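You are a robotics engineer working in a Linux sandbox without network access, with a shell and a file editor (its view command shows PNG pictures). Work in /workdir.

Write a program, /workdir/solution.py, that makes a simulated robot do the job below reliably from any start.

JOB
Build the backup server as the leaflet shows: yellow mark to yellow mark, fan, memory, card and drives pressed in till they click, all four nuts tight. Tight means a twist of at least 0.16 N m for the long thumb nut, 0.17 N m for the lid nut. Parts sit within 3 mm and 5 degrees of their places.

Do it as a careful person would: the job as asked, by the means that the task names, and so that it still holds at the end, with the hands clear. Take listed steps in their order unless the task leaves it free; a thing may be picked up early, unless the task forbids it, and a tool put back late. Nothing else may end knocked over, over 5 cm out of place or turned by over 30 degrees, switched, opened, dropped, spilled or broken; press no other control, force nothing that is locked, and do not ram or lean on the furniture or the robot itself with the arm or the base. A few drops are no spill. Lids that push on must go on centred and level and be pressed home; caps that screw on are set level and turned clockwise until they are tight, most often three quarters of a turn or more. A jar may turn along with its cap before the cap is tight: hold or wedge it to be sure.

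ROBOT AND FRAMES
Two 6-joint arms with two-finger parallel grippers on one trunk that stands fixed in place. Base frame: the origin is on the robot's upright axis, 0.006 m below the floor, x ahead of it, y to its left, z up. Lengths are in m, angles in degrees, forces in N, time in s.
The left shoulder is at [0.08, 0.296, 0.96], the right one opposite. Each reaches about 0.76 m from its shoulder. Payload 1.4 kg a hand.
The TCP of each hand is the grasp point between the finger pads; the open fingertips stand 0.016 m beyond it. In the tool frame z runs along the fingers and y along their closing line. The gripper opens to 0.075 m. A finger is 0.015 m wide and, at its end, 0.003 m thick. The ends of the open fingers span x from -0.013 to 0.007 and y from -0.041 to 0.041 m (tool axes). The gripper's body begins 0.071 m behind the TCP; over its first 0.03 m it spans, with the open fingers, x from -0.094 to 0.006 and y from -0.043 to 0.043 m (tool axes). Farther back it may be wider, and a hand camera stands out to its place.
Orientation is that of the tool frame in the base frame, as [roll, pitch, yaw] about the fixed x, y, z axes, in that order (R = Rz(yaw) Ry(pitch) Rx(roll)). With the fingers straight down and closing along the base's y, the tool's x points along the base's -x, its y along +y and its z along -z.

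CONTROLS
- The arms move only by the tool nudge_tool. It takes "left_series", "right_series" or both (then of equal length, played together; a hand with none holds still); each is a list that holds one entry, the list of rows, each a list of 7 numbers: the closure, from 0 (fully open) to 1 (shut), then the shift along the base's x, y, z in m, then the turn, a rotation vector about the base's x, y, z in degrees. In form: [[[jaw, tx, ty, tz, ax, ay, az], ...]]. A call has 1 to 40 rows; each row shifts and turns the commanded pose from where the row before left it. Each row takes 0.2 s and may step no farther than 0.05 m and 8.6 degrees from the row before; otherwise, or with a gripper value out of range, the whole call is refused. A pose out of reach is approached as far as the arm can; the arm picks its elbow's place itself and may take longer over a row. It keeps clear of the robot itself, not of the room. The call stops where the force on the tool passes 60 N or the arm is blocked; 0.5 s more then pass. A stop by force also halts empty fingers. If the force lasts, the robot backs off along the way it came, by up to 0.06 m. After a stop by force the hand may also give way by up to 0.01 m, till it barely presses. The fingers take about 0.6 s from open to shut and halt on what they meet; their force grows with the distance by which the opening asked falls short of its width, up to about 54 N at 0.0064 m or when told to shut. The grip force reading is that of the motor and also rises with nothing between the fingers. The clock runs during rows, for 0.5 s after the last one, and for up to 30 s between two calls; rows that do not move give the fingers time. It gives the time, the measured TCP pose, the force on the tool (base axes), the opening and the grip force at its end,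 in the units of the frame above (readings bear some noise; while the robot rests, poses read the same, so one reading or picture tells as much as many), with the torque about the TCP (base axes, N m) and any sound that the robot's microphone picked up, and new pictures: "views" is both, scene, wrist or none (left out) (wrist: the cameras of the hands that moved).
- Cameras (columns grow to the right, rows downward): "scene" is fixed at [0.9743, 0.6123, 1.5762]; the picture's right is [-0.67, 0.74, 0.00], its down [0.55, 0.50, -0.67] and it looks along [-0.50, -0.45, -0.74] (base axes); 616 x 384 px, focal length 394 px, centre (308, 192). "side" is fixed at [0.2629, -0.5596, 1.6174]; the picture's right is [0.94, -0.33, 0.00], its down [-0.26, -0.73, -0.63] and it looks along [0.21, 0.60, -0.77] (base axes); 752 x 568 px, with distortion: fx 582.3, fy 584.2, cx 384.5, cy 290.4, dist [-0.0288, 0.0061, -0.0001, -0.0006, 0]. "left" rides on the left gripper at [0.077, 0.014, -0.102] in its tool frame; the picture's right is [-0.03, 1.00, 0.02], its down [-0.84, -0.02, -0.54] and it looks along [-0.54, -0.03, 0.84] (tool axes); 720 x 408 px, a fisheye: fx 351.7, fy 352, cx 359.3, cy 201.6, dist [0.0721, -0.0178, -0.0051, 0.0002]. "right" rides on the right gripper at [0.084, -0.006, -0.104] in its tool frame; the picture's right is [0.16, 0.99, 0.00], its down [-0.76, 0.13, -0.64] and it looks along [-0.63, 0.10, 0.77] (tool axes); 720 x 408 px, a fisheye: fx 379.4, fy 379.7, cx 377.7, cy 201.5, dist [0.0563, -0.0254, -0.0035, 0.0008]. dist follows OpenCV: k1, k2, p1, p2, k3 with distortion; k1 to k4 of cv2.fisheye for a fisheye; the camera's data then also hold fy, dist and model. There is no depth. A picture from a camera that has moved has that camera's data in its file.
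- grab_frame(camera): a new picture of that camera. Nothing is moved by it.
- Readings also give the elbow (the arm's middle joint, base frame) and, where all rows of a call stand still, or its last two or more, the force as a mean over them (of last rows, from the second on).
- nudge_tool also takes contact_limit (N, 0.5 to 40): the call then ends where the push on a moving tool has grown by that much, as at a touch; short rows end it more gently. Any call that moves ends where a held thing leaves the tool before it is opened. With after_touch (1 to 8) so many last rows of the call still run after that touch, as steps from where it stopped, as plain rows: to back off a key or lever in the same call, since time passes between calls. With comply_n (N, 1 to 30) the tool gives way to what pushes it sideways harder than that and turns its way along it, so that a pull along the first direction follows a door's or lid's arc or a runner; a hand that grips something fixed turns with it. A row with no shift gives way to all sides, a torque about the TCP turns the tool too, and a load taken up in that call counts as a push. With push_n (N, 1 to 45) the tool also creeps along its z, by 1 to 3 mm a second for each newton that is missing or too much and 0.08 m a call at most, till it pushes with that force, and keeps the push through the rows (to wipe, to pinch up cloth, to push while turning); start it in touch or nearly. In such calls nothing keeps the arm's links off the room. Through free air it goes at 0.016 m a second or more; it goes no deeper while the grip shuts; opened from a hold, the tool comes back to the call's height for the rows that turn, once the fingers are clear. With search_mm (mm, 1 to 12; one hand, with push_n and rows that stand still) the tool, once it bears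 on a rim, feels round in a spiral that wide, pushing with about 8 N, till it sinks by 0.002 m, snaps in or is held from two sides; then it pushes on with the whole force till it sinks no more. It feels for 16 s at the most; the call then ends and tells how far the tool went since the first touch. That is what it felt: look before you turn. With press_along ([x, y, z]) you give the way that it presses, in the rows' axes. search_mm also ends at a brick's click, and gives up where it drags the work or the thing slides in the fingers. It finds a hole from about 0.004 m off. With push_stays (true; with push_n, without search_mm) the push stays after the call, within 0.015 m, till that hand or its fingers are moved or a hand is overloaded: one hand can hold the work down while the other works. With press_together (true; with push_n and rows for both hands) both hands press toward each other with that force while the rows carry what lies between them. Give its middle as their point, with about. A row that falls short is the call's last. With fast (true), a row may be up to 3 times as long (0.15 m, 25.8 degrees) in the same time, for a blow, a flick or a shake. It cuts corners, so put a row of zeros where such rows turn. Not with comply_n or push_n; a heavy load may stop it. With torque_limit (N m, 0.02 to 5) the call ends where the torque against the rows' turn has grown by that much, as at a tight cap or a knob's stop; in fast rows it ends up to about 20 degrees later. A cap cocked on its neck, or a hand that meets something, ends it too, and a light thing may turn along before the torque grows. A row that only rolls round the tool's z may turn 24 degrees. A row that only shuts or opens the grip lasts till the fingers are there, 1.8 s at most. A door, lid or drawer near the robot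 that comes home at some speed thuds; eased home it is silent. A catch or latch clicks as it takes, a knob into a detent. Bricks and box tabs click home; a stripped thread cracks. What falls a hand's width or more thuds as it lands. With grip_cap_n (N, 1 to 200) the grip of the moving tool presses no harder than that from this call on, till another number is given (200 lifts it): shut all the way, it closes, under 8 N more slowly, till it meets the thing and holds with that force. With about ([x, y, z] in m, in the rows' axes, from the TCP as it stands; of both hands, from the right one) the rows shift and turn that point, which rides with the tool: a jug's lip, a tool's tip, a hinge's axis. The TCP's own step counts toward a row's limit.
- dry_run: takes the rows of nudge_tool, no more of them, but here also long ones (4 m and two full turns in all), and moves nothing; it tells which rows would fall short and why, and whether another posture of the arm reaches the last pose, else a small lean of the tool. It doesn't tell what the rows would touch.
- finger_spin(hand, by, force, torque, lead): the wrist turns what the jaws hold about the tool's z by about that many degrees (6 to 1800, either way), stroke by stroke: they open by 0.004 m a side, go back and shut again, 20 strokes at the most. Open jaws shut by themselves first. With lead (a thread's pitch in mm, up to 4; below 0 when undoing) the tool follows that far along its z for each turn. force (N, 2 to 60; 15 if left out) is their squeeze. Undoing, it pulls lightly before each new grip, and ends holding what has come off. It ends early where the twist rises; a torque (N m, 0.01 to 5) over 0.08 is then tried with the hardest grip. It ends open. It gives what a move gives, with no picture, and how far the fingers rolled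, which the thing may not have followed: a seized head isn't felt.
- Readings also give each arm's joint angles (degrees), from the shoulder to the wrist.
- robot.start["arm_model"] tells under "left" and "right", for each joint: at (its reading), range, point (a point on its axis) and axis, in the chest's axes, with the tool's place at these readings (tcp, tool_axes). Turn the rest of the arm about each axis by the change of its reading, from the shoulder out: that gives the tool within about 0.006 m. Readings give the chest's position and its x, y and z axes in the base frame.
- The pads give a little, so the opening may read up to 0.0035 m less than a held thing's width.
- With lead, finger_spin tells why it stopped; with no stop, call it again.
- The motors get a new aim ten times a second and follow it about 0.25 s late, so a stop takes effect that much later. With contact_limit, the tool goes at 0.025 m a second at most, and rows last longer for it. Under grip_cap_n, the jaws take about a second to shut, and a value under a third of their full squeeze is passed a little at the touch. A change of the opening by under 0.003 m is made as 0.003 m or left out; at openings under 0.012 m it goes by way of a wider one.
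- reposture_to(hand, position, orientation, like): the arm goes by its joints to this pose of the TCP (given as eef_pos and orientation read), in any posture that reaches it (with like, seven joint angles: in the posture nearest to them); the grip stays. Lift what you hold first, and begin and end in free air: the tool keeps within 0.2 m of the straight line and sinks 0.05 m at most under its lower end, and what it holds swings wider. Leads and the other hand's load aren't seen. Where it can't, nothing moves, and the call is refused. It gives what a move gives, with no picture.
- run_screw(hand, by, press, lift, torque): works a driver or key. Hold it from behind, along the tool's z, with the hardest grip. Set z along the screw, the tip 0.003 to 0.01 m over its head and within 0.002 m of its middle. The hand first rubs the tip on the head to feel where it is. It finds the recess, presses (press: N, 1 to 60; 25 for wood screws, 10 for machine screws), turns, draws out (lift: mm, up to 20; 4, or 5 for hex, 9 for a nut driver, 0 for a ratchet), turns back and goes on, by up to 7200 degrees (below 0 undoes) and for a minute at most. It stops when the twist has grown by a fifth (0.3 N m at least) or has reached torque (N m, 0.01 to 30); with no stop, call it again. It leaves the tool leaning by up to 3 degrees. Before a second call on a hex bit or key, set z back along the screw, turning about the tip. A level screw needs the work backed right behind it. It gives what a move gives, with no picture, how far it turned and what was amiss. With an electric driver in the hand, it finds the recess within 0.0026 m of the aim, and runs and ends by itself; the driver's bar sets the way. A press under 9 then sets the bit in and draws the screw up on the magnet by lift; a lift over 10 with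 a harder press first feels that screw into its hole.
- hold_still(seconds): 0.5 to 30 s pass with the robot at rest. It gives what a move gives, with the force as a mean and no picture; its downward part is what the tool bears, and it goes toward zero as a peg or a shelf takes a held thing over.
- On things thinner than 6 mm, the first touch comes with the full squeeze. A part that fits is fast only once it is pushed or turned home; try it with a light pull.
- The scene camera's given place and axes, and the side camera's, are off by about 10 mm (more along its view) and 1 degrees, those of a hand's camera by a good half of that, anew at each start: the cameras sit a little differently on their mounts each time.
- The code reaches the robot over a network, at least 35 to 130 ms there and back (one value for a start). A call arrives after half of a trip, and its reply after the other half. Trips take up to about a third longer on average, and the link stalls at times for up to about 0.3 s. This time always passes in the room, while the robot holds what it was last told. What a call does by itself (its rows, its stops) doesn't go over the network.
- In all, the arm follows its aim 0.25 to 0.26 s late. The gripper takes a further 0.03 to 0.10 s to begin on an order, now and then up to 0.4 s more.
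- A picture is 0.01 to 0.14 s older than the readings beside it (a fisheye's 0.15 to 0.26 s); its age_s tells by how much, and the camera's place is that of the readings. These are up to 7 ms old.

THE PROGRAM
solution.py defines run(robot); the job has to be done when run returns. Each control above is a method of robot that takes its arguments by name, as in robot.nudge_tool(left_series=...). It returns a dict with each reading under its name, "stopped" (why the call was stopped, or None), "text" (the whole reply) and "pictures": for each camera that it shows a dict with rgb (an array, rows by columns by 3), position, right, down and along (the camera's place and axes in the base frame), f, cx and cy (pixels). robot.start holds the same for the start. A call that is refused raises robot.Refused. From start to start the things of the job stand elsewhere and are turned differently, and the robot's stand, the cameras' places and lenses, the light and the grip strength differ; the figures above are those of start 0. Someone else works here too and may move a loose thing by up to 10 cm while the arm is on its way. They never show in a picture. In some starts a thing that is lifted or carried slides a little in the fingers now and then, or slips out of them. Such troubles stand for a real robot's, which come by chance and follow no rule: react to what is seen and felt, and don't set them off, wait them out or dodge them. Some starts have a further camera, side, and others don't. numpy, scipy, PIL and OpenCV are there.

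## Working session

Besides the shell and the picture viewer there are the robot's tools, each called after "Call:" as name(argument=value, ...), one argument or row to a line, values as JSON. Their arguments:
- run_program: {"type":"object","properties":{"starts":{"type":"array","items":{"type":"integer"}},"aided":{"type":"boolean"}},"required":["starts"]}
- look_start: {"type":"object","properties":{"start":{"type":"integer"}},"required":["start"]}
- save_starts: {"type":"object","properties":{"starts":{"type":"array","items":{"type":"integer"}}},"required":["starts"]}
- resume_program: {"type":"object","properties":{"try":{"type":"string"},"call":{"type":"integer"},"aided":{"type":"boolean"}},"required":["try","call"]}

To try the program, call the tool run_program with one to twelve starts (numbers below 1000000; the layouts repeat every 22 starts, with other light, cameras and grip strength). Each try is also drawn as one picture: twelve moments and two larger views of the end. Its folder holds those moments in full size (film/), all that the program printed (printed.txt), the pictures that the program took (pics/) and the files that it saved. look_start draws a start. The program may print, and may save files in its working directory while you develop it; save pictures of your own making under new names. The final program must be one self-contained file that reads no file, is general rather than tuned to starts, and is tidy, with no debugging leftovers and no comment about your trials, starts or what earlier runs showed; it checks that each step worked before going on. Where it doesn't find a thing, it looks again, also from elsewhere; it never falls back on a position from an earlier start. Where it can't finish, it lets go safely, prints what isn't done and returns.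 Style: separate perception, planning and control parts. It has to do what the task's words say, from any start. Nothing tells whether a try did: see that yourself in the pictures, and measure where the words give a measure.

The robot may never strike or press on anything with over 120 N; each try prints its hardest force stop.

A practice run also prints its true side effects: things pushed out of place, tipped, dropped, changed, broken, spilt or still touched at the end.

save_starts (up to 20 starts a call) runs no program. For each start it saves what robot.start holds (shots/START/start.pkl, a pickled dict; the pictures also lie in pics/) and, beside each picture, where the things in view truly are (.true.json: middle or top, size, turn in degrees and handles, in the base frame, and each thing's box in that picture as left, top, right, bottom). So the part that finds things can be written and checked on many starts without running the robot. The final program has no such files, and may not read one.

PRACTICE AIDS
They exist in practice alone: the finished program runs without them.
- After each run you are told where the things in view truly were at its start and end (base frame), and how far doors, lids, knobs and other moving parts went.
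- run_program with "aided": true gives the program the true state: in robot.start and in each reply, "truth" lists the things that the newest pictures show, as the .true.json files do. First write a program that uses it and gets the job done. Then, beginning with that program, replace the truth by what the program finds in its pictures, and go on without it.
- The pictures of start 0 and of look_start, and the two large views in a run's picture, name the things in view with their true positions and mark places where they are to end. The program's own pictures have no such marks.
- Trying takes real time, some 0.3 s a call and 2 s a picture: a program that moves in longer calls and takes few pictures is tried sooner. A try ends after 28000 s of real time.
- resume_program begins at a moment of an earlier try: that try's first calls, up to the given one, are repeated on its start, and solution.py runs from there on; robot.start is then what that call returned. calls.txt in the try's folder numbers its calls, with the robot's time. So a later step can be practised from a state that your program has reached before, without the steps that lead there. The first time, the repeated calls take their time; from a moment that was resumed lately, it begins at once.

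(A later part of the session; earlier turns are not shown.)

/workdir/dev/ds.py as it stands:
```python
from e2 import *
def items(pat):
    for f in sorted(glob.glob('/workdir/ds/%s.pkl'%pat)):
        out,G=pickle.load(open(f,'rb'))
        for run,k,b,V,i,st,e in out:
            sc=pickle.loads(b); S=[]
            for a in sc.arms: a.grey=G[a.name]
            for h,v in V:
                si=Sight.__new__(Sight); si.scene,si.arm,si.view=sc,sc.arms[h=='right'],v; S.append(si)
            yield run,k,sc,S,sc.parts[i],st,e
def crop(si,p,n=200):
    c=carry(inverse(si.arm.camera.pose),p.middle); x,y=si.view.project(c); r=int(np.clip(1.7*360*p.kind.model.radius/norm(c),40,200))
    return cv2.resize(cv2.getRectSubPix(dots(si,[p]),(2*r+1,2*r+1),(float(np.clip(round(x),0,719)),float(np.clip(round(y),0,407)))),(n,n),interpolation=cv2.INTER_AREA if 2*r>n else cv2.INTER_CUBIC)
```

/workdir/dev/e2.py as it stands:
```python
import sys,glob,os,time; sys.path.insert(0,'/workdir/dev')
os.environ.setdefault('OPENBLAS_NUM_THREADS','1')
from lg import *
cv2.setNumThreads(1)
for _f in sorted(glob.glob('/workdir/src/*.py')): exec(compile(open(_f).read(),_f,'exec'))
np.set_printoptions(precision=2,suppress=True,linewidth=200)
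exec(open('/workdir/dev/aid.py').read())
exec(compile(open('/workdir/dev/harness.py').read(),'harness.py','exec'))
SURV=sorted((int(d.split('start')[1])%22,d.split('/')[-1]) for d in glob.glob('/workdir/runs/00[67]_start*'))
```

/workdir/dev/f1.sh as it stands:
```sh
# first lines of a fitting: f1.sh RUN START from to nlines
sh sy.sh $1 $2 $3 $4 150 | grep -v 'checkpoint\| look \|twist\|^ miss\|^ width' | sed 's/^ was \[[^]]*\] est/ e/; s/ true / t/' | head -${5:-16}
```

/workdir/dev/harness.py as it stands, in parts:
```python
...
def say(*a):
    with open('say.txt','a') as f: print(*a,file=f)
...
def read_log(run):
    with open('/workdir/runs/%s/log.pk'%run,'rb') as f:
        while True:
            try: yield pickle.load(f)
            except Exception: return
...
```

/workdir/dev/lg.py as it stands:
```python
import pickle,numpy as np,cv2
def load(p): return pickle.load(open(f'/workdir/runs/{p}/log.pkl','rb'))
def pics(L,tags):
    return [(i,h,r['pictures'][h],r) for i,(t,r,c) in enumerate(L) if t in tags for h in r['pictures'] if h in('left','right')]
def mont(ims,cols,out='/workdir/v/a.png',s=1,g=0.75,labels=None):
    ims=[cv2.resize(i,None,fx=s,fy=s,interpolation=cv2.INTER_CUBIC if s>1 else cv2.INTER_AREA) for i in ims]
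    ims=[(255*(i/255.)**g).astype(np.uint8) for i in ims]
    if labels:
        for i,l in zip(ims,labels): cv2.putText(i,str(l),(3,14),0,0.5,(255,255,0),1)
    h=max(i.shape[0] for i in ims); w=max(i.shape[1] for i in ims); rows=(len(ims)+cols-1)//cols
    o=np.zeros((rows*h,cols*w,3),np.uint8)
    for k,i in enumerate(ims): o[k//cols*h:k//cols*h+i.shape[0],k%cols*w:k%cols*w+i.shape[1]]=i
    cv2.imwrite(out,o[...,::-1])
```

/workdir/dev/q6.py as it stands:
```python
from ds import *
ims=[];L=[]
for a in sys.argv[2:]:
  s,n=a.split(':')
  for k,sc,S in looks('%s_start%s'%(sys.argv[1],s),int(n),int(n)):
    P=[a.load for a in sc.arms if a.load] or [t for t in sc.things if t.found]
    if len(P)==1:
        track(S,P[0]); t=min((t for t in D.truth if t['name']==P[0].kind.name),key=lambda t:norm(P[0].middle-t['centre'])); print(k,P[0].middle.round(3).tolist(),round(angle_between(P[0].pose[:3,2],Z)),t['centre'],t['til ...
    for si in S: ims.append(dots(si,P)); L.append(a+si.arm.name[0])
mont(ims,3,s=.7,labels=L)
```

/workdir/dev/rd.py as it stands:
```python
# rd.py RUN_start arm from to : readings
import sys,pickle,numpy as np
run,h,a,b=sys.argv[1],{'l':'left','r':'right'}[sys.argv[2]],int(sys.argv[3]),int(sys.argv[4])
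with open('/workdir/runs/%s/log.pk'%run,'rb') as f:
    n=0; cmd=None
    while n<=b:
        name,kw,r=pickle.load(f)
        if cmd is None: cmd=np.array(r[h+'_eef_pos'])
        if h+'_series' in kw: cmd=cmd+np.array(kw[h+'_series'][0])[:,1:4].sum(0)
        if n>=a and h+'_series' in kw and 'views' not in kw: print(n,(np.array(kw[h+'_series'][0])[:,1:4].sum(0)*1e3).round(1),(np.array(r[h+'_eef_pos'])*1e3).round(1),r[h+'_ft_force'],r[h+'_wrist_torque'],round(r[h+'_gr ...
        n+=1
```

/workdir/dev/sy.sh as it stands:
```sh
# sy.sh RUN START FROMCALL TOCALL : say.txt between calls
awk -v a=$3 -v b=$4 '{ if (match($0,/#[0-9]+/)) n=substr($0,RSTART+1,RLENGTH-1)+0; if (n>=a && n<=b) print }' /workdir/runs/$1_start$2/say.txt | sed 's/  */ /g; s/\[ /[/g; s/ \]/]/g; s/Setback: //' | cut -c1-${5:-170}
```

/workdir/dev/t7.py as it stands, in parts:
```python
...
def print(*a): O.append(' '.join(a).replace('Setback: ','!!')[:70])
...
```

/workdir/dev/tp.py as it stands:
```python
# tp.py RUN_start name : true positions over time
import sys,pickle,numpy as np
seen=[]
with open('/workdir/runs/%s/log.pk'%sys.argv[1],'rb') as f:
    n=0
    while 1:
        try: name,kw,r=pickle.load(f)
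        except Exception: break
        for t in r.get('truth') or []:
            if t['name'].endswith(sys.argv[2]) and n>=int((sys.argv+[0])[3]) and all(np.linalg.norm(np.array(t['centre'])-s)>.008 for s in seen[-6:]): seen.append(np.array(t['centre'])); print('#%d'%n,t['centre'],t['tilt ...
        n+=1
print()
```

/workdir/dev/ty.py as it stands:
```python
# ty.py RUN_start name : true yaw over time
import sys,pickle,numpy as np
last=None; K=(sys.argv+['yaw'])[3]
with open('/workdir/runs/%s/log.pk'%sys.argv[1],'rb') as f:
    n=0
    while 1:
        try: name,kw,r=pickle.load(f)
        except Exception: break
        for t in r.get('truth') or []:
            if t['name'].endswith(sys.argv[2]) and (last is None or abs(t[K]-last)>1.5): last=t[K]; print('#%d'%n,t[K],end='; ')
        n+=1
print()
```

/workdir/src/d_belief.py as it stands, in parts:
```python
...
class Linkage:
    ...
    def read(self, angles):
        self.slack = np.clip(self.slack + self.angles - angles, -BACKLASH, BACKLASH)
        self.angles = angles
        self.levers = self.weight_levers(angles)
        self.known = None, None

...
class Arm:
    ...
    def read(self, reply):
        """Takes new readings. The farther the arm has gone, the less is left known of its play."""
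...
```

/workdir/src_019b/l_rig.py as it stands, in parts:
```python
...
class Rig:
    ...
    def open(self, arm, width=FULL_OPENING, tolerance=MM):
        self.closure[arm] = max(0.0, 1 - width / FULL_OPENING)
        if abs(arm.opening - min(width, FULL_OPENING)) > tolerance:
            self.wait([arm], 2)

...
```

```bash
cd /workdir; cat src/h_paths.py src/k_frame.py
```

```text
# =============================================================================
# Planning: room for the hands, and ways between poses
# =============================================================================

class Setback(Exception):
    """A step has not worked, or can't be done as things stand."""


class Lost(Setback):
    """The server is not where it was believed to be."""

    def __init__(self):
        super().__init__('the server frame has to be found anew')


NEAR = 0.025
TRUNK = box((-200, 125), 240, (0, 1050), ROOM)
LEFT_WALL = box((-200, 900), (680, 800), (0, 1500), ROOM)
OFF_LIMITS = Body(Model([TRUNK, LEFT_WALL], spacing=500), np.eye(4), 1.0)


@lru_cache(maxsize=None)
def hand_spheres(arm, opening, swelling=0.04):
    """Spheres (x, y, z, radius) that fill the hand at an opening in mm, swollen away from the fingertips."""
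    edges = hand_model(arm.side, opening).points / MM
    tips = edges[:, 2] > -8
    rows = [(*point, 0) for point in np.vstack([thinned(edges[tips], 5), thinned(edges[~tips], 12)])]
    filling = ((-5, 3, -5, 3), (-6, 5, -20, 5), (-22, 3, -20, 3), (-5, 9, -36, 8), (-22, 6, -36, 5),
               (-37, 7, -38, 6), (-4, 13, -54, 11), (-20, 13, -56, 9), (-3, 12, -71, 12), (-42, 12, -56, 10),
               (-38, 4, -21, 4), (-52, 7, -38, 7), (-64, 9, -50, 9), (-77, 12, -63, 11))
    rows += [(x, a * (y + opening / 2), z, radius) for (x, y, z, radius), a in pairs(filling, SIDES)]
    rows += [(x, y, -82, 12) for x, y in pairs(np.linspace(-85, -2, 6), np.linspace(-34, 34, 5))]
    rows += [(-44, 0, z, radius) for z, radius in ((-120, 48), (-165, 42), (-200, 42))]
    lens = carry(arm.camera.local, [(a * 0.012, 0, -0.014) for a in SIDES]) / MM
    rows += [(*point, 22) for point in lens] + [(x, 0, -120, 20) for x in (20, 50)]
    rows = np.array(rows) * MM
    rows[:, 3] += swelling * np.minimum(FINGER_REACH - rows[:, 2], 0.1)
    return rows


def placed(spheres, poses):
    """The spheres carried to each of the poses."""
    result = np.empty((len(poses),) + spheres.shape, np.float32)
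    result[..., :3], result[..., 3] = carry(poses, spheres[:, :3]), spheres[:, 3]
    return result


def skin_spheres(thing, pose=np.eye(4)):
    return np.pad(carry(pose, thing.kind.model.skin * thing.scale), ((0, 0), (0, 1)))


def arm_spheres(arm, angles, opening, loaded=True):
    """Spheres that fill the forearm and the hand with its load, for each row of angles."""
    poses, joints = arm.linkage.truly(angles)
    elbow, wrist, flange = joints[2:5, 0]
    links = np.stack([*np.linspace(elbow, wrist, 6), (wrist + flange) / 2, flange - 0.07 * joints[4, 1]], 1)
    spheres = [hand_spheres(arm, round(opening / MM))] + ([skin_spheres(arm.load, arm.load.local)] if arm.load and loaded else [])
    return np.hstack([placed(np.vstack(spheres), poses), np.insert(links, 3, [0.045] * 6 + [0.058, 0.042], axis=2)])


def taken_by(arm):
    return arm_spheres(arm, arm.linkage.angles[None], arm.opening)[0]


def gaps(spheres, bodies):
    """For each row of spheres its least gap to the bodies, up to NEAR."""
    flat = spheres.reshape(-1, 4)
    result = np.full(len(flat), NEAR)
    bottoms = flat[:, 2] - flat[:, 3]
    for model, pose, scale in bodies:
        corners = carry(pose, model.corners * scale)
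        low, high = corners.min(0) - NEAR, corners.max(0) + NEAR
        near = np.flatnonzero(bottoms < high[2])
        x, y, _, radii = flat[near].T
        near = near[(x + radii > low[0]) & (x - radii < high[0]) & (y + radii > low[1]) & (y - radii < high[1])]
        if len(near):
            radii = flat[near, 3]
            apart = model.distance(carry(inverse(pose), flat[near, :3]) / scale, (NEAR + radii.max()) / scale)
            result[near] = np.minimum(result[near], apart * scale - radii)
    return result.reshape(spheres.shape[:2]).min(1)


def sphere_gaps(rows, others):
    """For each row of spheres its least gap to those of the other arm, up to NEAR; thick parts count as thicker."""
    def close_to(spheres, group):
        low, high = (group[:, :3] - group[:, 3:]).min(0), (group[:, :3] + group[:, 3:]).max(0)
        return spheres[(np.maximum(low - spheres[:, :3], spheres[:, :3] - high) < spheres[:, 3:] + NEAR).all(1)]

    result, others = np.full(len(rows), NEAR), others * (1, 1, 1, 1.35)
    for index, row in enumerate(rows * (1, 1, 1, 1.35)):
        mine, theirs = close_to(row, others)[:, None], close_to(others, row)
        result[index] = (norm(mine[..., :3] - theirs[:, :3]) - mine[..., 3] - theirs[:, 3]).min(initial=NEAR)
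    return result


def hand_gaps(arm, poses, openings, bodies, swelling=0.04):
    """The least gap between the hand and the bodies at each pose, with its opening."""
    openings = np.broadcast_to(np.round(np.minimum(openings, FULL_OPENING) / MM).astype(int), len(poses))
    result = np.zeros(len(poses))
    for opening in np.unique(openings):
        chosen = np.flatnonzero(openings == opening)
        for batch in np.array_split(chosen, 1 + len(chosen) // 400):
            result[batch] = gaps(placed(hand_spheres(arm, opening, swelling), poses[batch]), bodies)
    return result


def strain(arm, poses, reserve=0.5):
    """A cost that grows near the joints' limits; it is infinite where less than the reserve is left."""
    angles = arm.linkage.angles_for(poses)
    slack = np.minimum(angles - JOINT_LOW, JOINT_HIGH - angles) / (2, 3, 3, 2, 3, 3)
    stretch = 1 - np.cos(np.radians(np.maximum(angles[..., 2], 0) / 2)) / np.cos(np.radians(JOINT_LOW[2] / 2))
    slack[..., 2] = np.minimum(slack[..., 2], stretch * (UPPER_ARM + FOREARM) / (5 * MM))
    return np.where(slack.min(-1) >= reserve, 4 * np.exp(-0.55 * np.maximum(slack, 0)).sum(-1), np.inf)


def outward(arm, point):
    """The level direction from the arm's root to a point."""
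    return unit((point - arm.linkage.root) * (1, 1, 0))


def polar_pose(arm, inward, radius, height, tilt=0, lean=0, roll=0):
    """A tool pose by its bearing and distance from the arm's root, mirrored for the left arm."""
    mirror = -arm.side
    place = shift(*arm.linkage.root[:2], height) @ turn(Z, mirror * inward) @ shift(radius)
    return place @ turn(Y, -tilt) @ turn(X, mirror * lean) @ turn(Z, mirror * roll) @ turn(Y, 180)


def raised(arm, pose, height, reserve=1.0):
    """The pose that much higher, tilted or drawn in as little as the arm needs to get there."""
    away = outward(arm, pose[:3, 3])
    choices = sorted(pairs((0, 6, -6, 12, -12, 20, -20, 35), (0, 0.015, 0.04, 0.09)), key=lambda c: abs(c[0]) + 400 * c[1])
    for tilt, pull in choices:
        result = shift(*Z * height - away * pull) @ turned_about(pose, pose[:3, 3], np.cross(away, Z), tilt)
        if np.isfinite(strain(arm, result, reserve)):
            return result
    return pose


def joint_line(arm, start, end, stride):
    """Angles from start (left out) to end, in steps that move the hand by about the stride."""
    steps = steps_through(arm.linkage.forward(np.linspace(start, end, 7))[0])
    count = int(6 * max(norm(steps[:, :3]).max(), 0.2 * norm(steps[:, 3:]).max()) / stride) + 1
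    return np.linspace(start, end, count + 1)[1:]


def route(scene, arm, goal, opening):
    """Joint angles to pass through, so that the tool comes to the goal without touching anything."""
    if not np.isfinite(strain(arm, goal, 0)):
        raise Setback(f'the {arm.name} arm cannot reach that far')
    neighbour, opening = taken_by(scene.other(arm)), max(opening, arm.opening)
    bodies = scene.bodies(without=[arm.load]) + [OFF_LIMITS]
    heights = 0.03, 0.06, 0.1, 0.15, 0.21
    sides = [[end] + [raised(arm, end, height) for height in heights] for end in (arm.linkage.pose, goal)]
    stops = arm.linkage.angles_for(np.array(sides[0] + sides[1]))
    first, last = 0, len(sides[0])
    stops[first] = arm.linkage.angles
    drawn_in = (stops[first] + stops[last]) / 2
    drawn_in[1:4] = arm.linkage.angles_for(polar_pose(arm, 0, 0.28, 0.98))[1:4]
    stops = np.vstack([stops, drawn_in])
    places = arm.linkage.truly(stops)[0][:, :3, 3]

    def room(angles):
        spheres = arm_spheres(arm, angles, opening)
        return np.minimum(gaps(spheres, bodies), sphere_gaps(spheres, neighbour))

    at_ends = room(stops[[first, last]])

    @lru_cache(maxsize=None)
    def shortfall(a, b):
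        if a == b:
            return 0.0
        angles = joint_line(arm, stops[a], stops[b], 0.018)
        from_ends = norm(arm.linkage.truly(angles)[0][:, None, :3, 3] - places[[first, last]])
        return (np.minimum(0.02, (at_ends + 0.2 * from_ends).min(1) - 2 * MM) - room(angles)).max()

    ways = [(first, a, via, b, last) for a, b in pairs(range(last), range(last, 2 * last)) for via in (a, 2 * last)]
    ways.sort(key=lambda way: scene.varied(10 * norm(np.diff(places[list(way)], axis=0)).sum()))
    for allowance in 0, 0.005, 0.011:
        for way in ways:
            if all(shortfall(way[k], way[k + 1]) <= allowance for k in (0, 3, 1, 2)):
                return stops[list(dict.fromkeys(way))]
    raise Setback(f'the {arm.name} arm finds no free way')


def outposts(thing):
    """A few points just outside a thing's corners."""
    model = thing.kind.model
    corners = thinned(model.corners, model.radius / 2) * thing.scale
    return carry(shift(z=2 * MM) @ thing.pose, corners + 2 * MM * unit(corners - model.middle * Z) * (1, 1, 0))


def vantages(scene, arm, points):
    """Tool poses, best first, from which the arm's camera sees the points and the server, from another side than the other's."""
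    other, middle = scene.other(arm), points.mean(0)
    bearings = turn(Z, range(0, 360, 20))[:, None] @ turn(Y, (112, 125, 140)) @ turn(Z, -90)
    eyes = (shift(*middle) @ bearings.reshape(-1, 1, 4, 4) @ [shift(z=-d) for d in (0.2, 0.245, 0.285, 0.33)]).reshape(-1, 4, 4)
    cameras = eyes[:, None] @ (turn(Z, range(0, 360, 30))[:, None] @ turn(X, (-20, -11, -2))).reshape(-1, 4, 4)
    bodies, to_cameras = scene.bodies(without=[arm.load]), inverse(cameras)

    def seen(point):
        blockers = [body._replace(pose=shift(*-point) @ body.pose) for body in bodies + [other.body()]]
        right, down, _ = np.moveaxis(unit(carry(to_cameras, [point])[..., 0, :]), -1, 0)
        above_fingers = (down > -0.48) & (down < 0.05) & (abs(right) < 0.72)
        return above_fingers & np.isinf(cast(blockers, unit(eyes[:, :3, 3] - point))[0])[:, None]

    shares = [np.mean([seen(point) for point in group], 0) for group in (points, np.vstack(list(map(outposts, scene.landmarks()))))]
    alike = eyes[:, :3, 2] @ unit(middle - other.camera.pose[:3, 3])
    costs = scene.varied(2 * np.square(alike) + 15 * norm(eyes[:, :3, 3] - middle))[:, None]
    tools = cameras.reshape(-1, 4, 4) @ inverse(arm.camera.local)
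    costs = (costs - 2 * np.log(shares[0] + 0.05) - 1.5 * np.log(shares[1] + 0.05)).ravel() + 0.3 * strain(arm, tools, 1)
    neighbour = taken_by(other) + (0, 0, -0.02, 0.02)
    order = np.argsort(costs)[:np.isfinite(costs).sum()]
    for batch in np.array_split(order, 1 + len(order) // 40):
        spheres = arm_spheres(arm, arm.linkage.angles_for(tools[batch]), FULL_OPENING)
        for index in np.flatnonzero(gaps(spheres, bodies + [OFF_LIMITS]) > 0.02):
            if sphere_gaps(spheres[index][None], neighbour)[0] > 0.02:
                yield tools[batch[index]]


# =============================================================================
# Planning: where the frame and the parts board have to stand
# =============================================================================

FRAME_BLOCK = Model([box(130, 98, (0, 110), BLACK)], spacing=500)
HOPELESS = 45.0


def footprint_gaps(thing, poses, body):
    """How far, seen from above, an oblong thing at each of the poses stays from a body (below 0: overlap)."""
    half = thing.kind.model.corners.max(0) * thing.scale
    hull = ConvexHull(carry(body.pose, body.model.corners * body.scale)[:, :2])
    own = carry(poses, [half * (a, b, 0) for a, b in pairs(SIDES, SIDES)])[..., :2]
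    theirs = carry(inverse(poses), np.pad(hull.points[hull.vertices], ((0, 0), (0, 1))))
    return np.maximum((own @ hull.equations[:, :2].T + hull.equations[:, 2]).min(-2).max(-1),
                      (np.maximum(theirs.min(-2), -theirs.max(-2)) - half)[..., :2].max(-1))


def least_costs(poses, choices):
    """For each pose of a thing the cost of the best choice: an arm, tool poses in the thing's axes, and their own costs."""
    least = np.full(len(poses), HOPELESS)
    for arm, tools, costs in choices:
        for tool, cost in zip(tools[costs < HOPELESS], costs[costs < HOPELESS]):
            better = least > cost
            least[better] = np.minimum(least[better], cost + 1.6 * strain(arm, poses[better] @ tool))
    return least


def building_costs(scene, seat, poses):
    """How awkward a seat is to fill with the frame at each of these poses."""
    part, choices = scene.parts[SEATS.index(seat)], []
    server = [scene.frame] + [rider for rider in scene.riders(scene.frame) if rider.kind is not seat.kind
                              or norm(step_between(rider.pose, scene.seat_pose(seat))[:3]) > 0.01]
    for arm in scene.arms:
        grasps, widths, costs = grasps_for(arm, part)
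        fetching = DETOUR * (1 if part.kind in DETOURS[STAND] else 2)
        if part.found and len(part.kind.twins) == 1:
            fetching = np.minimum(pick_costs(scene, arm, part, server)[0], fetching)
        elif part.middle[1] * arm.side > 0:
            fetching = 0
        costs = costs + fetching + leverage_costs(seat, grasps) + part.kind.round * (slant(grasps) / 10.5) ** 3
        tools = scene.seat_pose(seat) @ part.kind.twins[::3 if part.kind.round else 1, None] @ grasps
        costs = crowding_costs(arm, tools, costs, widths + RELEASE_SPREAD, [thing.body() for thing in server], 3 * MM)
        choices.append((arm, inverse(scene.frame.pose) @ shift(z=0.01) @ tools, costs))
    return least_costs(poses, choices)


def fetching_costs(scene, part, poses):
    """How awkward a part is to take with the parts board at each of these poses, be it on the board or behind it."""
    if part.parent is scene.board:
        itineraries, choices = [Itinerary(scene, part, seat) for seat in SEATS if seat.kind is part.kind], []
        for arm in scene.arms:
            grasps = grasps_all_round(arm, part).poses
            onward = np.mean([np.minimum(way.direct[arm], 2 * DETOUR + min(way.least, 15)) for way in itineraries], 0)
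            choices.append((arm, part.local @ grasps, onward + np.square(slant(part.pose @ grasps) / 25)))
        return least_costs(poses, choices)
    arm, riders = scene.arms[int(part.middle[1] < 0)], scene.riders(scene.board)
    costs, grasps = pick_costs(scene, arm, part, riders)
    tools = scene.board.pose @ inverse(poses) @ part.pose @ grasps[costs.argmin()]
    hindered = hand_gaps(arm, tools, FULL_OPENING, [rider.body() for rider in riders]) < 0.015
    return np.minimum(np.where(hindered, pick_costs(scene, arm, part)[0].min(), costs.min()), HOPELESS)


def swept(way):
    """The poses all along a way over the table."""
    legs = [between(a, b, int(norm(step_between(a, b) * (1, 1, 0, 0, 0, 0.15)) / 0.012) + 1) for a, b in zip(way, way[1:])]
    return np.concatenate(legs)


def in_the_way(scene, way):
    """The loose parts that the frame would run into, or end up crowding."""
    def crowded(part):
        room = footprint_gaps(scene.frame, np.array([way[0], *swept(way)]), part.body())
        return room.min() < min(room[0] - 2 * MM, 0.018 if part.parent is scene.table else 0.003)

    return [part for part in scene.loose_parts() if part is not scene.lid and crowded(part)]


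def sliding_ways(scene, thing, obstacles, overhang, costs_at):
    """Poses through which a thing can slide to where it costs less, the best first, with how the cost changes."""
    cells, start = np.moveaxis(np.mgrid[-24:11, -16:17, -18:19], 0, -1), (24, 16, 18)
    poses = turn(Z, 6 * cells[..., 2]) @ thing.pose
    poses[..., :3, 3] = thing.pose[:3, 3] + cells * (0.01, 0.01, 0)
    room = np.min([footprint_gaps(thing, poses, other.body()) for other in obstacles if other.found], 0, initial=NEAR)
    safety = np.minimum(overhang - scene.overhang(carry(poses, thing.kind.model.corners * thing.scale)).max(-1),
                        footprint_gaps(thing, poses, scene.leaflet_body()) - 0.012)
    tolls = np.where(safety > min(safety[start] - MM, 0), 0.25 * np.exp(-room / (5 * MM)), np.inf)
    neighbours = np.moveaxis(np.mgrid[-1:2, -1:2, -1:2], 0, -1)
    strides, efforts = 0.12 * norm(neighbours * (1, 1, 3)), np.where(cells.any(-1), np.inf, 0)
    for _ in range(45):
        efforts = np.minimum(efforts, tolls + grey_erosion(efforts, structure=-strides, mode='nearest'))
    goals = np.argwhere((efforts < HOPELESS) & (room > 0.003) & (safety > 0) & (cells.sum(-1) % 2 == 1))
    staying, *costs = costs_at(np.array([thing.pose, *poses[tuple(goals.T)]]))
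    changes = costs + efforts[tuple(goals.T)] - staying
    for index in np.argsort(changes):
        path = [goals[index]]
        while tuple(path[-1]) != start:
            options = np.clip(path[-1] + neighbours[strides > 0], 0, np.array(efforts.shape) - 1)
            path.append(options[(efforts[tuple(options.T)] + strides[strides > 0]).argmin()])
        yield changes[index], [thing.pose] + [poses[tuple(cell)] for cell in path[:-1:2][::-1]]


def first_leg(way):
    """As much of a way as the hands can do in one hold."""
    turns = np.abs([np.degrees(step_between(way[0], pose)[5]) for pose in way])
    return way if turns.max() < 50 else way[:np.argmax(turns > turns.max() / 2 - 4) + 1]


def frame_way(scene, stage):
    """The frame's way to where the arms do this stage best, and the later ones well; none if it stands well enough."""
    def costs_at(poses):
        return sum((1 if seat in stage else 0.5) * building_costs(scene, seat, poses) for seat in SEATS[SEATS.index(stage[0]):])

    ways = itertools.islice(sliding_ways(scene, scene.frame, (scene.board, scene.lid_board, scene.lid), -0.012, costs_at), 40)
    return cheapest([(-4, []), *((cost + sum(2 if part.kind.round else 4 for part in in_the_way(scene, way)), way)
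                                 for cost, way in ways)])[1]


def board_way(scene, seats):
    """The parts board's way to where the parts for these seats are within easy reach; none if they are."""
    board = scene.board
    parts = [part for part in scene.loose_parts() if any(part.kind is seat.kind for seat in seats)]
    obstacles = [thing for thing in scene.things if thing.parent is scene.table and thing is not board]
    handles = [(arm, *sliding_grasps(scene, arm, board)[::2]) for arm in scene.arms]

    def costs_at(poses):
        upheaval = 15 * norm((poses - board.pose)[:, :3, 3]) + 6 * norm((poses - board.pose)[:, :3, 0])
        return upheaval + 0.5 * least_costs(poses, handles) + sum(fetching_costs(scene, part, poses) for part in parts)

    return cheapest([(-6, []), *itertools.islice(sliding_ways(scene, board, obstacles, 0.06, costs_at), 1)])[1]


def way_aside(scene, part, way, hold=None):
    """The hold (unless it is given) and the resting pose with which a part is best put out of the frame's way."""
    bodies = scene.bodies(without=[part]) + [Body(FRAME_BLOCK, pose, scene.scale) for pose in swept(way)[::-4]]
    options, takers = [(np.inf, None, None)], {arm: grasps_all_round(arm, part) for arm in scene.arms}
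    takers = {arm: grasps._replace(costs=grasps.costs + slant(grasps.poses) / 15) for arm, grasps in takers.items()}
    for arm in [hold.arm] if hold else scene.arms:
        costs, poses = (np.zeros(1), hold.pose[None]) if hold else pick_costs(scene, arm, part)
        best = np.argsort(costs)[:20]
        widths = np.array([hold.width]) if hold else grasps_for(arm, part).widths[best]
        onward, rests = set_down_costs(scene, arm, part, poses[best], widths, takers, bodies)
        options += [(cost, Hold(arm, *grasp), rest) for cost, rest, *grasp in zip(costs[best] + onward, rests, poses[best], widths)]
    cost, hold, rest = cheapest(options)
    if not np.isfinite(cost):
        raise Setback(f'the {part.kind.name} cannot be put out of the way')
    return hold, rest


def sliding_grasps(scene, arm, thing):
    """The grasps on the frame's posts or the parts board's block, as far as what rides on the thing leaves room."""
    poses, widths, _ = grasps_for(arm, thing)
    poses, riders = poses.copy(), [part.body() for part in scene.riders(thing)]
    poses[:, :2, 3] *= thing.scale / (round(thing.scale * 50) / 50)
    costs = crowding_costs(arm, thing.pose @ poses, np.square((slant(poses) - 15) / 35), widths + 2 * PICK_SPREAD, riders)
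    return Grasps(poses, widths, costs)


def sliding_holds(scene, thing, way):
    """Holds by which a thing can be slid all along a way: the frame by two posts, the board by its block."""
    bodies, options = scene.bodies(without=[thing, *scene.riders(thing)]), []
    for arm in scene.arms:
        poses, widths, costs = sliding_grasps(scene, arm, thing)
        costs = scene.varied(costs + holding_costs(arm, np.array(way)[:, None] @ poses, widths + 2 * PICK_SPREAD, bodies, 0.03).max(0))
        options.append([(costs[k], Hold(arm, poses[k], widths[k])) for k in np.argsort(costs)[:40] if np.isfinite(costs[k])])
    if thing is scene.board and any(options):
        return [cheapest(sum(options, []))[1]]

    def cost(choice):
        (left_cost, left), (right_cost, right) = choice
        return left_cost + right_cost + 10 * abs((way[0] @ (left.pose + right.pose))[1, 3] / 2 - way[0][1, 3])

    for (_, left), (_, right) in sorted(pairs(*options), key=cost):
        if norm(step_between(left.pose, right.pose)[:3]) > 0.1:
            spheres = (arm_spheres(arm, arm.linkage.angles_for(way @ pose), 0.04) for arm, pose, _ in (left, right))
            if min(sphere_gaps(a[None], b + (0, 0, 0, 0.01))[0] for a, b in zip(*spheres)) >= NEAR:
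                return [left, right]
    raise Setback(f'no hand gets a hold on the {thing.kind.name}')
```

```bash
cd /workdir/dev; sed -n '/STEP 7 network/,/=> card/p' ../runs/019_start117/say.txt | cut -c1-160 | head -14; python tp.py 019_start117 "parts board" | tail -8;  python tp.py 019_start117 "network card" | tail -5; python rd.py 019_start117 r 790 799
```

```text
* STEP 7 network card
* pick #782 card r(lean 10 off 4 wedge 0) slant 10
  #785 look r:board 0.98/118 d2.7 r:card 0.91/328 d2.6
  #790 look r:card 0.80/254 d1.7
  miss [-0.4 -0.4 -2.4  0.   0.3 -0.1]
  width 11.8/12.7 51.0
  #798 look r:card 0.79/223 d0.8
  in hand [-0.3 -0.1 -3.5  0.4 -0.2  0.2]
   #799 nudge_tool None | heard: thud, thud
  vantage True el 22 d 0.29 apart 70 cpu 0.2
== checkpoint ov7 call 800 t 1268.6 cpu 163
  #801 look r:frame 0.85/106 d1.8 l:frame 0.69/207 d0.4 l:sink 0.83/88 d0.3 r:sink 0.84/143 d0.6 r:card 0.86/208 d0.4 l:card 0.72/432 d1.1
     was [ 2.9 -2.1 32.8] est [ 3.5 -3.  33.9  0.3 -0.1 -0.9] true [337.1  84.8  10.1 -91.    2. ]
  #803 look r:frame 0.83/92 d0.6 l:frame 0.70/200 d0.4 r:sink 0.91/127 d0.4 r:card 0.87/210 d0.1 l:card 0.71/413 d0.7
#0 [0.485, -0.345, 0.751] 0; #797 [0.479, -0.343, 0.761] 4; 
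#0 [0.526, -0.307, 0.774] 1; #797 [0.522, -0.306, 0.79] 2; 
791 [ 1.2 -0.9 -3.1] [ 524.8 -309.5  799.3] [-1.9, 0.5, 0.5] [0.04, 0.02, -0.02] 31.0
792 [ 1.  -0.4 -1.8] [ 527.9 -310.3  798.5] [1.3, 0.4, 0.3] [0.04, 0.05, 0.05] 31.0
793 [-2.3  0.9 -0.9] [ 526.8 -310.2  796.8] [-0.3, 0.7, 0.5] [0.02, 0.02, 0.02] 31.0
794 [-1.1  1.3  0.8] [ 523.3 -309.3  796.2] [-4.0, 1.1, 0.7] [0.04, -0.04, 0.03] 31.0
795 [2.7 1.2 1.5] [ 525.6 -308.3  795.3] [0.4, -0.4, -0.5] [0.0, -0.02, 0.06] 31.0
796 [0. 0. 0.] [ 525.4 -308.5  794.9] [-0.4, -0.4, -0.7] [0.03, -0.06, 0.01] 11.8
797 [-0.5  0.  35.8] [ 523.4 -309.   812.3] [4.0, 0.4, -5.9] [-0.02, -0.42, -0.02] 11.8
799 [-104.5  367.7    4.1] [420.4  58.2 836.4] [-5.1, -5.7, 0.0] [-0.01, 0.04, -0.01] 11.8
```

```bash
cd /workdir/dev; python q6.py 019 117:785 117:790 117:798; cat > q8.py <<'E'
from e2 import *
import collections
R=collections.defaultdict(list)
for d in sorted(glob.glob('/workdir/runs/%s_start*'%sys.argv[1])):
    run=d.split('/')[-1]; txt=open(d+'/say.txt').read(); want={}
    for m in re.finditer(r'\* pick #\d+ (\w+)(?:(?!\n[*!]).)*?width[^\n]*\n(?:   #[^\n]*\n)*  #(\d+) look',txt,re.S): want[int(m[2])]=m[1]
    H=[]
    for k,(nm,kw,r) in enumerate(read_log(run)):
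        H=H[-2:]+[r]
        if k in want:
            h='left' if 'left_series' in kw else 'right'; R[want[k]].append((round(1e3*(r[h+'_eef_pos'][2]-H[0][h+'_eef_pos'][2])),round(r[h+'_ft_force'][2]),run[9:]+':%d'%k))
for k,v in R.items(): v.sort(); print(k,len(v),'med',v[len(v)//2][:2],'low',*['%d/%d@%s'%x for x in v[:5]])
E
python q8.py '01[89]'
```

```text
798 [0.507, -0.314, 0.792] 3 [0.522, -0.306, 0.79] 2
nut 104 med (31, -3) low 8/-11@89:394 9/-11@89:515 11/-11@89:429 11/-2@112:920 17/-1@97:1008
proce 18 med (33, -1) low 17/-1@114:119 25/-1@88:84 30/-2@100:87 30/-1@118:111 31/0@105:110
sink 24 med (31, -3) low 23/-3@114:205 23/-2@112:31 28/-3@129:173 28/-2@97:146 29/-2@131:172
fan 23 med (31, -2) low 24/-1@94:433 25/-2@128:33 25/-2@91:470 26/-2@98:591 27/-1@97:562
modul 36 med (32, -1) low 19/-2@131:927 22/-2@94:577 24/-1@114:1087 24/-1@118:706 26/-2@105:994
card 18 med (32, -2) low 7/-3@128:795 17/-6@117:798 19/-1@104:736 21/-1@94:646 27/-1@118:791
drive 31 med (29, -1) low 19/-2@89:1126 25/-2@131:1145 25/-2@94:748 26/-2@125:831 26/-2@91:810
lid 19 med (23, -3) low 4/-9@89:1274 14/-3@112:1322 20/-5@117:1089 20/-3@89:1331 20/-3@94:852
```

View /workdir/v/a.png

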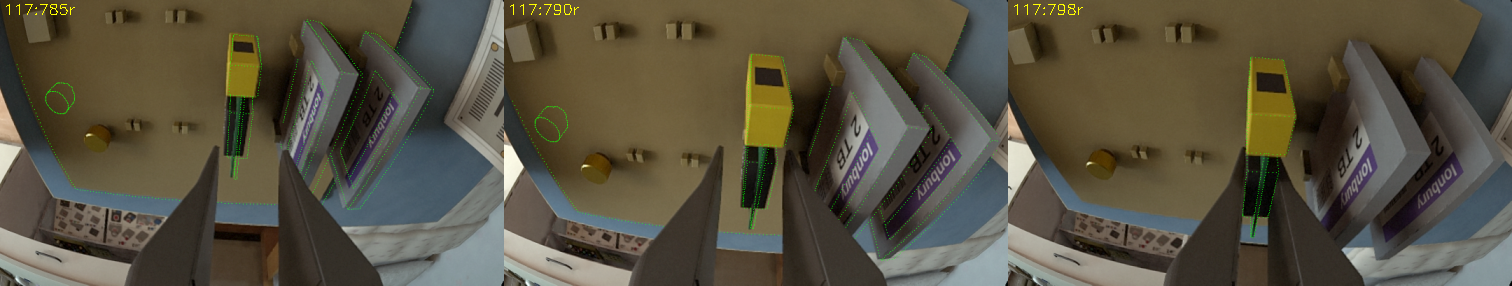

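```bash
cd /workdir/dev; sh f1.sh 019 128 0 1000 70 | cut -c1-120 | grep -v "=> \|in hand"; python tp.py 019_start128 "parts board" | cut -c1-700
```

```text
* survey #16 scale 0.953
 step bring_frame 
* pick #16 fan l(lean 30 off 2 wedge 0) slant 31
* set down #44 [0.38 0.19 0.74] off [0. -1. 1.] (3, 0, 0)
* pick #44 nut l(lean 10 off 1 wedge 0) slant 10
* set down #72 [0.39 0.27 0.75] off [4. -0. -0.] (2, 3, 0)
* pick #72 nut l(lean 0 off 0 wedge 0) slant 1
* set down #99 [0.39 0.34 0.75] off [-1. 0. -0.] (3, 5, 0)
* slid #127 frame [0.53 0.03 -76.78] [0.41 -0.02 -88.78] off [-0. 1. 1.]
* STEP 0 processor
* pick #127 proce r(lean 0 off 0 wedge 0) slant 0
 vantage True el 23 d 0.33 apart 72 cpu 0.2
 e [1.5 0.1 32.6 1.1 0.1 -0.1] t[2.3 1.4 35.1 0. 1.]
 e [-0.4 0.2 9.7 0.3 -0.1 -0.2] t[0.2 1.4 11.1 0. 0.]
 e [-0.4 0.1 9.7 0.1 -0.2 -0.3] t[0.2 1.4 11.1 0. 0.]
 e [0.2 1.4 5.7 0.1 -0.2 -0.] t[0.2 2.4 7. 0. 0.]
 e [-0.1 -0.9 5.4 -0.1 0.2 -0.1] t[0.2 0.3 5.9 0. 1.]
 strokes 1 z 3.6
 e [-0.7 0.2 4.5 0.1 0.1 0.] t[-0.9 1.4 5.9 0. 0.]
 strokes 3 z 4.2 4.5 4.2
 e [-0.6 0.2 4.5 0.3 0.2 0.1] t[-0.9 0.4 5.9 0. 0.]
 strokes 3 z 4.8 4.3 4.6
 e [-0.6 0.1 4.5 -0. -0.1 0.1] t[-0.9 0.4 5.9 0. 1.]
 strokes 3 z 4.3 4.4 4.6
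 e [-0.6 0.3 4.5 0.1 -0. 0.1] t[-0.9 0.4 5.9 0. 1.]
* STEP 1 heat sink
* pick #204 sink r(lean 0 off 0 wedge 0) slant 0
 vantage False el 35 d 0.56 apart 85 cpu 1.0
 strokes 11 z 4.5 4.3 4.4 -1.3 -1.3 -1.5 -1.3 -1.2 -1.2 -1.7 -1.3
 e [1.5 -1.3 39.1 0.6 -0.6 -1.] t[2.2 -1.8 42.3 179. 1.]
 e [-1. -1.1 23.5 0.2 0.1 0.3] t[-0.9 -0.7 25.6 -180. 1.]
 e [-1.2 -1.2 23.4 0.1 0.4 0.3] t[-0.9 -0.7 25.6 -180. 1.]
 e [1.5 0.1 16. 0. 0.2 -0.3] t[2.3 0.3 17.3 -180. 1.]
 e [1. -0.9 15.8 -0.2 -0.1 0.1] t[1.2 -0.7 17.3 -180. 1.]
 e [0.3 -0.5 17.6 0.2 -0.4 -0.2] t[1.2 0.3 19.4 -180. 0.]
 strokes 6 z 13.1 8.9 1.0 -1.4 -2.0 -1.5
 e [0.4 -0.3 -0.6 0.2 -0.1 0.1] t[1.2 0.3 0.6 -180. 0.]
* STEP 2 long thumb nut
* pick #249 nut r(lean 50 off 5 wedge 0) slant 37
!! #251 the long thumb nut is no longer where it was.
* survey #271 scale 0.952
* pick #271 nut r(lean 50 off 4 wedge 0) slant 37
 vantage True el 36 d 0.25 apart 54 cpu 0.2
 e [17.8 -9.1 27.8 -2.9 -17. 2.8] t[12.4 -7.9 30.4 22. 17.]
 e [2.1 -1.1 17.3 -0.5 -0.3 0.2] t[2.1 -0.5 19.9 18. 1.]
 e [2.1 -1.1 17.2 -0.9 -0.4 0.2] t[2.1 -0.5 19.9 18. 1.]
 e [0.3 -0.5 12. -0.2 -0.1 -0.] t[1.1 -0.4 14.7 18. 1.]
 strokes 4 z 4.4 2.7 2.4 2.6
 e [0.6 0. 3.6 0.4 -0.6 -0.2] t[0. -0.4 5.3 19. 0.]
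!! #386 the server frame has to be found anew.
* survey #406 scale 0.952 modul:(3, 7, 98)
!! #428 the server frame has to be found anew.
* survey #448 scale 0.952 modul:(3, 6, 98)
* STEP 3 long thumb nut
* pick #471 nut r(lean 40 off 4 wedge 0) slant 45
 vantage True el 36 d 0.33 apart 51 cpu 0.7
 e [8.9 4.2 30.5 0.2 -3.3 1.7] t[8.8 4.6 33.5 -17. 4.]
 e [0.6 0.7 17.1 0.2 -0.3 -0.4] t[0.8 0.4 18.9 -19. 0.]
#0 [0.517, -0.288, 0.751] 0; #414 [0.516, -0.296, 0.751] 0; #785 [0.526, -0.303, 0.751] 0; #797 [0.424, -0.238, 0.751] 0; 
```

```bash
cd /workdir/dev; python tp.py 019_start128 "server frame" | cut -c1-500; python ty.py 019_start128 frame | cut -c1-500; grep -n "^\*\|^!!" ../runs/019_start128/say.txt | sed -n '/STEP 5/,$p' | cut -c1-110 | head -32;  python rd.py 019_start128 r 790 798; python q6.py 019 128:386 128:428 128:782 128:787 128:795 128:799
```

```text
#0 [0.539, 0.019, 0.79] 0; #116 [0.422, -0.026, 0.79] 0; #333 [0.416, -0.032, 0.79] 0; #418 [0.429, -0.022, 0.79] 0; #421 [0.433, -0.03, 0.79] 0; #1731 [0.467, 0.085, 0.79] 0; 
#0 -78.0; #116 -89.0; #372 -107.0; #380 -112.0; #381 -118.0; #382 -129.0; #417 -131.0; #418 -133.0; #419 -139.0; #420 -146.0; #421 -159.0; #422 -172.0; #797 -178.0; #1731 -168.0; 
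285:* STEP 5 memory module
286:* pick #661 modul r(lean 0 off 0 wedge 0) slant 8
318:* => modul est 1.3 0.4 3.4 true [0.1 0.3 1.9 0.  1. ] click True
320:* STEP 6 memory module
321:* pick #714 modul r(lean 10 off 2 wedge 0) slant 12
323:!! #717 Setback: the memory module has been moved.
324:* pick #719 modul r(lean 10 off 2 wedge 0) slant 8
328:!! #735 Setback: the fingers have missed the memory module.
329:* survey #755 scale 0.952 modul:(5, 4, 98)
331:* pick #755 modul r(lean 10 off 2 wedge 0) slant 8
335:!! #772 Setback: the fingers have missed the memory module.
336:* pick #774 modul r(lean 10 off 21 wedge 0) slant 8
338:!! #776 Setback: the memory module is no longer where it was.
340:* STEP 7 network card
341:* pick #778 card l(lean 74 off 28 wedge 74) slant 72
349:* hand over #796 r(lean 10 off 0 wedge 0)
443:!! #1027 Setback: the network card does not go into its seat.
525:!! #1226 Setback: the network card does not go into its seat.
527:* survey #1247 scale 0.952 board:(110, 0, 0) modul:None drive:(92, 0, 0) drive:(116, 0, 0)
611:!! #1448 Setback: the network card does not go into its seat.
697:!! #1660 Setback: the network card does not go into its seat.
703:* set down #1676 [ 0.42 -0.36  0.74] off [ 2. -1.  0.] (51, 0, 90)
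710:!! #1679 Setback: the parts board is no longer where it was.
711:* survey #1699 scale 0.952 board:(111, 0, 0) card:None
713:!! #1699 Setback: no hand gets a hold on the parts board.
716:!! #1699 Setback: no hand gets a hold on the parts board.
717:* survey #1717 scale 0.952 board:(110, 0, 0) card:None
719:!! #1717 Setback: no hand gets a hold on the parts board.
725:* slid #1743 frame [   0.43   -0.02 -177.98] [   0.46    0.1  -165.98] off [ 1. -1. -0.]
728:!! #1743 Setback: no hand gets a hold on the parts board.
729:* survey #1763 scale 0.953 board:(113, 0, 0) card:None
731:!! #1763 Setback: no hand gets a hold on the parts board.
798 [101.8 285.8  48.1] [ 365.9 -169.1 1034.4] [-0.4, -1.3, -0.3] [-0.04, -0.01, 0.03] 43.0
795 [0.549, -0.246, 0.768] 20 [0.559, -0.261, 0.774] 6
799 [0.357, -0.096, 0.983] 39 [0.364, -0.108, 0.985] 29
```

View /workdir/v/a.png

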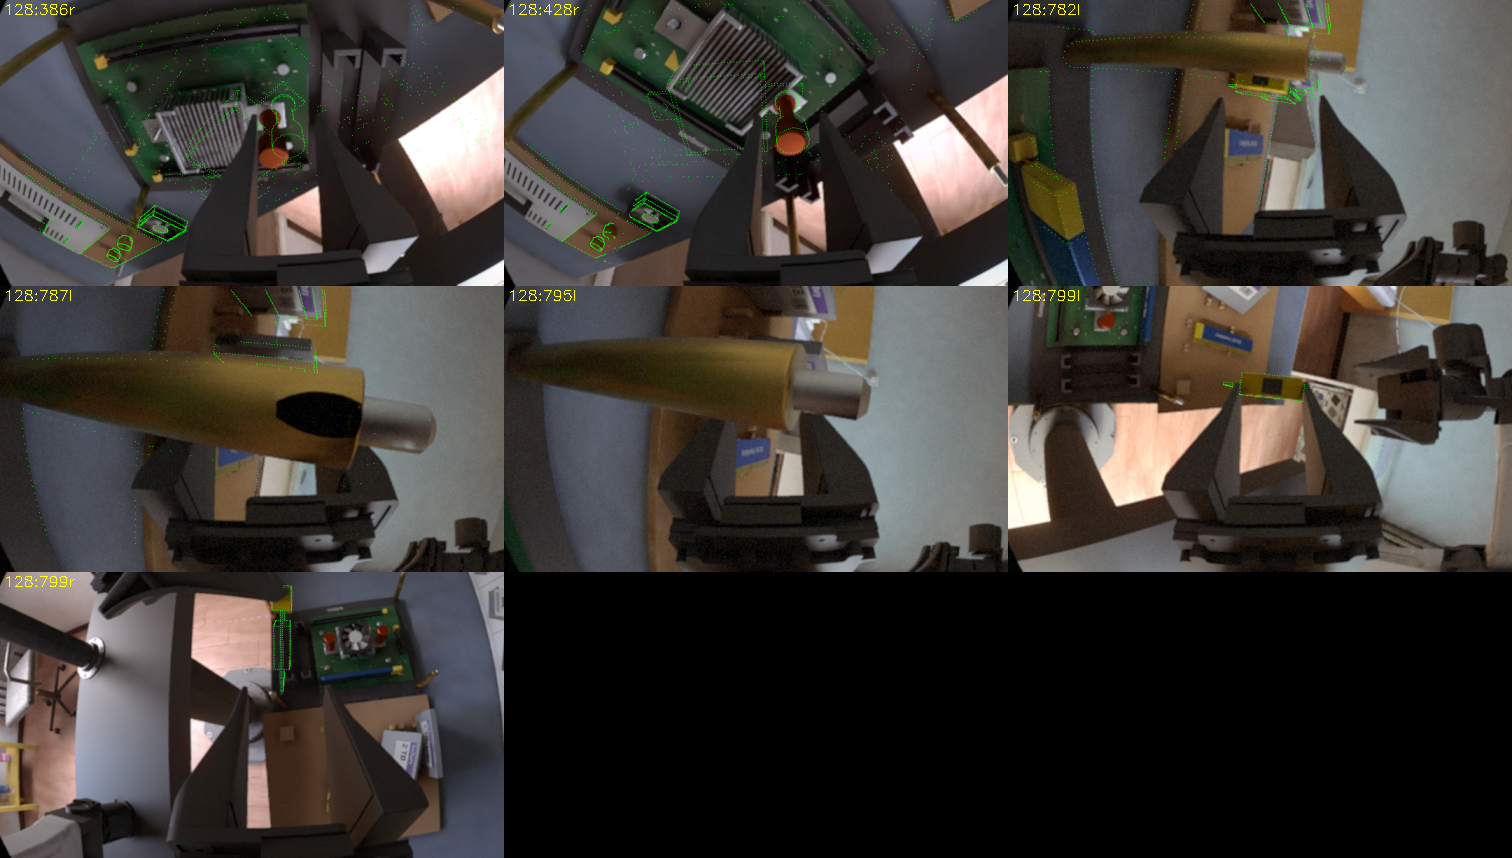

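```bash
cd /workdir/dev; cat tw.py | cut -c1-220; awk '/STEP 2/,/STEP 4/' ../runs/019_start128/say.txt | grep "twist 0\|!!\|STEP" | sed 's/lag.*F/F/;s/twist 0 T//' | awk '{printf "%s ", ($1=="!!"||$1=="*")? "\n"$0"\n" : substr($1,index($1,">")+1) "/" $NF}' | tr -d ']' | cut -c1-900; grep -i -n "nut" ../runs/019_start128/*.txt | grep -v "say.txt\|rub.txt" | head -5 | cut -c1-300; ls ../runs/019_start128 | grep -v "^sc_\|^o_\|^ck_"
```

```text
import re,sys,glob
for f in sorted(glob.glob('/workdir/runs/%s_start*/say.txt'%sys.argv[1])):
    o=''; last=None
    for l in open(f):
        m=re.search(r'twist (\d+) T \S+>(\S+) .* h (\S+) grip (\S+)',l)
        if l.startswith('* STEP') and 'nut' in l: o+='\n %s: '%l.split()[2]; last=None
        if m:
            a,T,h=int(m[1]),round(100*float(m[2])),m[3]
            if last is None: o+='[%d h%s]'%(a,h)
            o+=(' %d'%T if a else ('(g%.0f '%float(m[4]) if last!=0 else ',')+'%d'%T); last=a
        elif 'left the tool' in l: o+=' LEFT'; last=None
        elif l.startswith('* => nut'): v=l.split('true')[1].replace('[',' ').replace(']',' ').split(); o+=' <z%s y%s>'%(v[2],v[3]); last=None
    print(f.split('/')[-2],o)

* STEP 2 long thumb nut
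 
!! #251 Setback: the long thumb nut is no longer where it was.
 0.22/6.6 0.21/5.6 0.27/2.9 0.26/5.1 0.26/5.4 0.28/5.5 0.25/4.7 
!! #386 Setback: the server frame has to be found anew.
 0.20/6.4 0.26/6.8 0.26/6.5 0.27/6.9 0.32/7.4 0.27/6.5 0.33/6.8 0.33/ 
!! #428 Setback: the server frame has to be found anew.
 0.32/7.2 0.26/7.6 0.34/ 0.32/7.3 0.45/6.5 
* STEP 3 long thumb nut
 0.11/8.3 0.11/ 0.15/7.2 0.18/9.3 0.15/7.6 0.23/ 0.29/7.8 0.27/8.4 0.24/4.6 0.20/6.8 0.25/6.7 0.31/5.7 0.24/6.2 0.29/ 0.27/5.9 0.34/5.3 0.28/8.2 0.13/5.7 0.20/7.1 0.28/4.6 0.35/6.9 0.34/6.3 0.38/6.3 0.40/6.5 
* STEP 4 processor fan
 
../runs/019_start128/printed.txt:1:Not done: memory module, network card, backup drive, backup drive, server lid, lid nut, lid nut.
calls.txt
film
film.png
log.pk
pics
printed.txt
rub.txt
say.txt
solution.py
```

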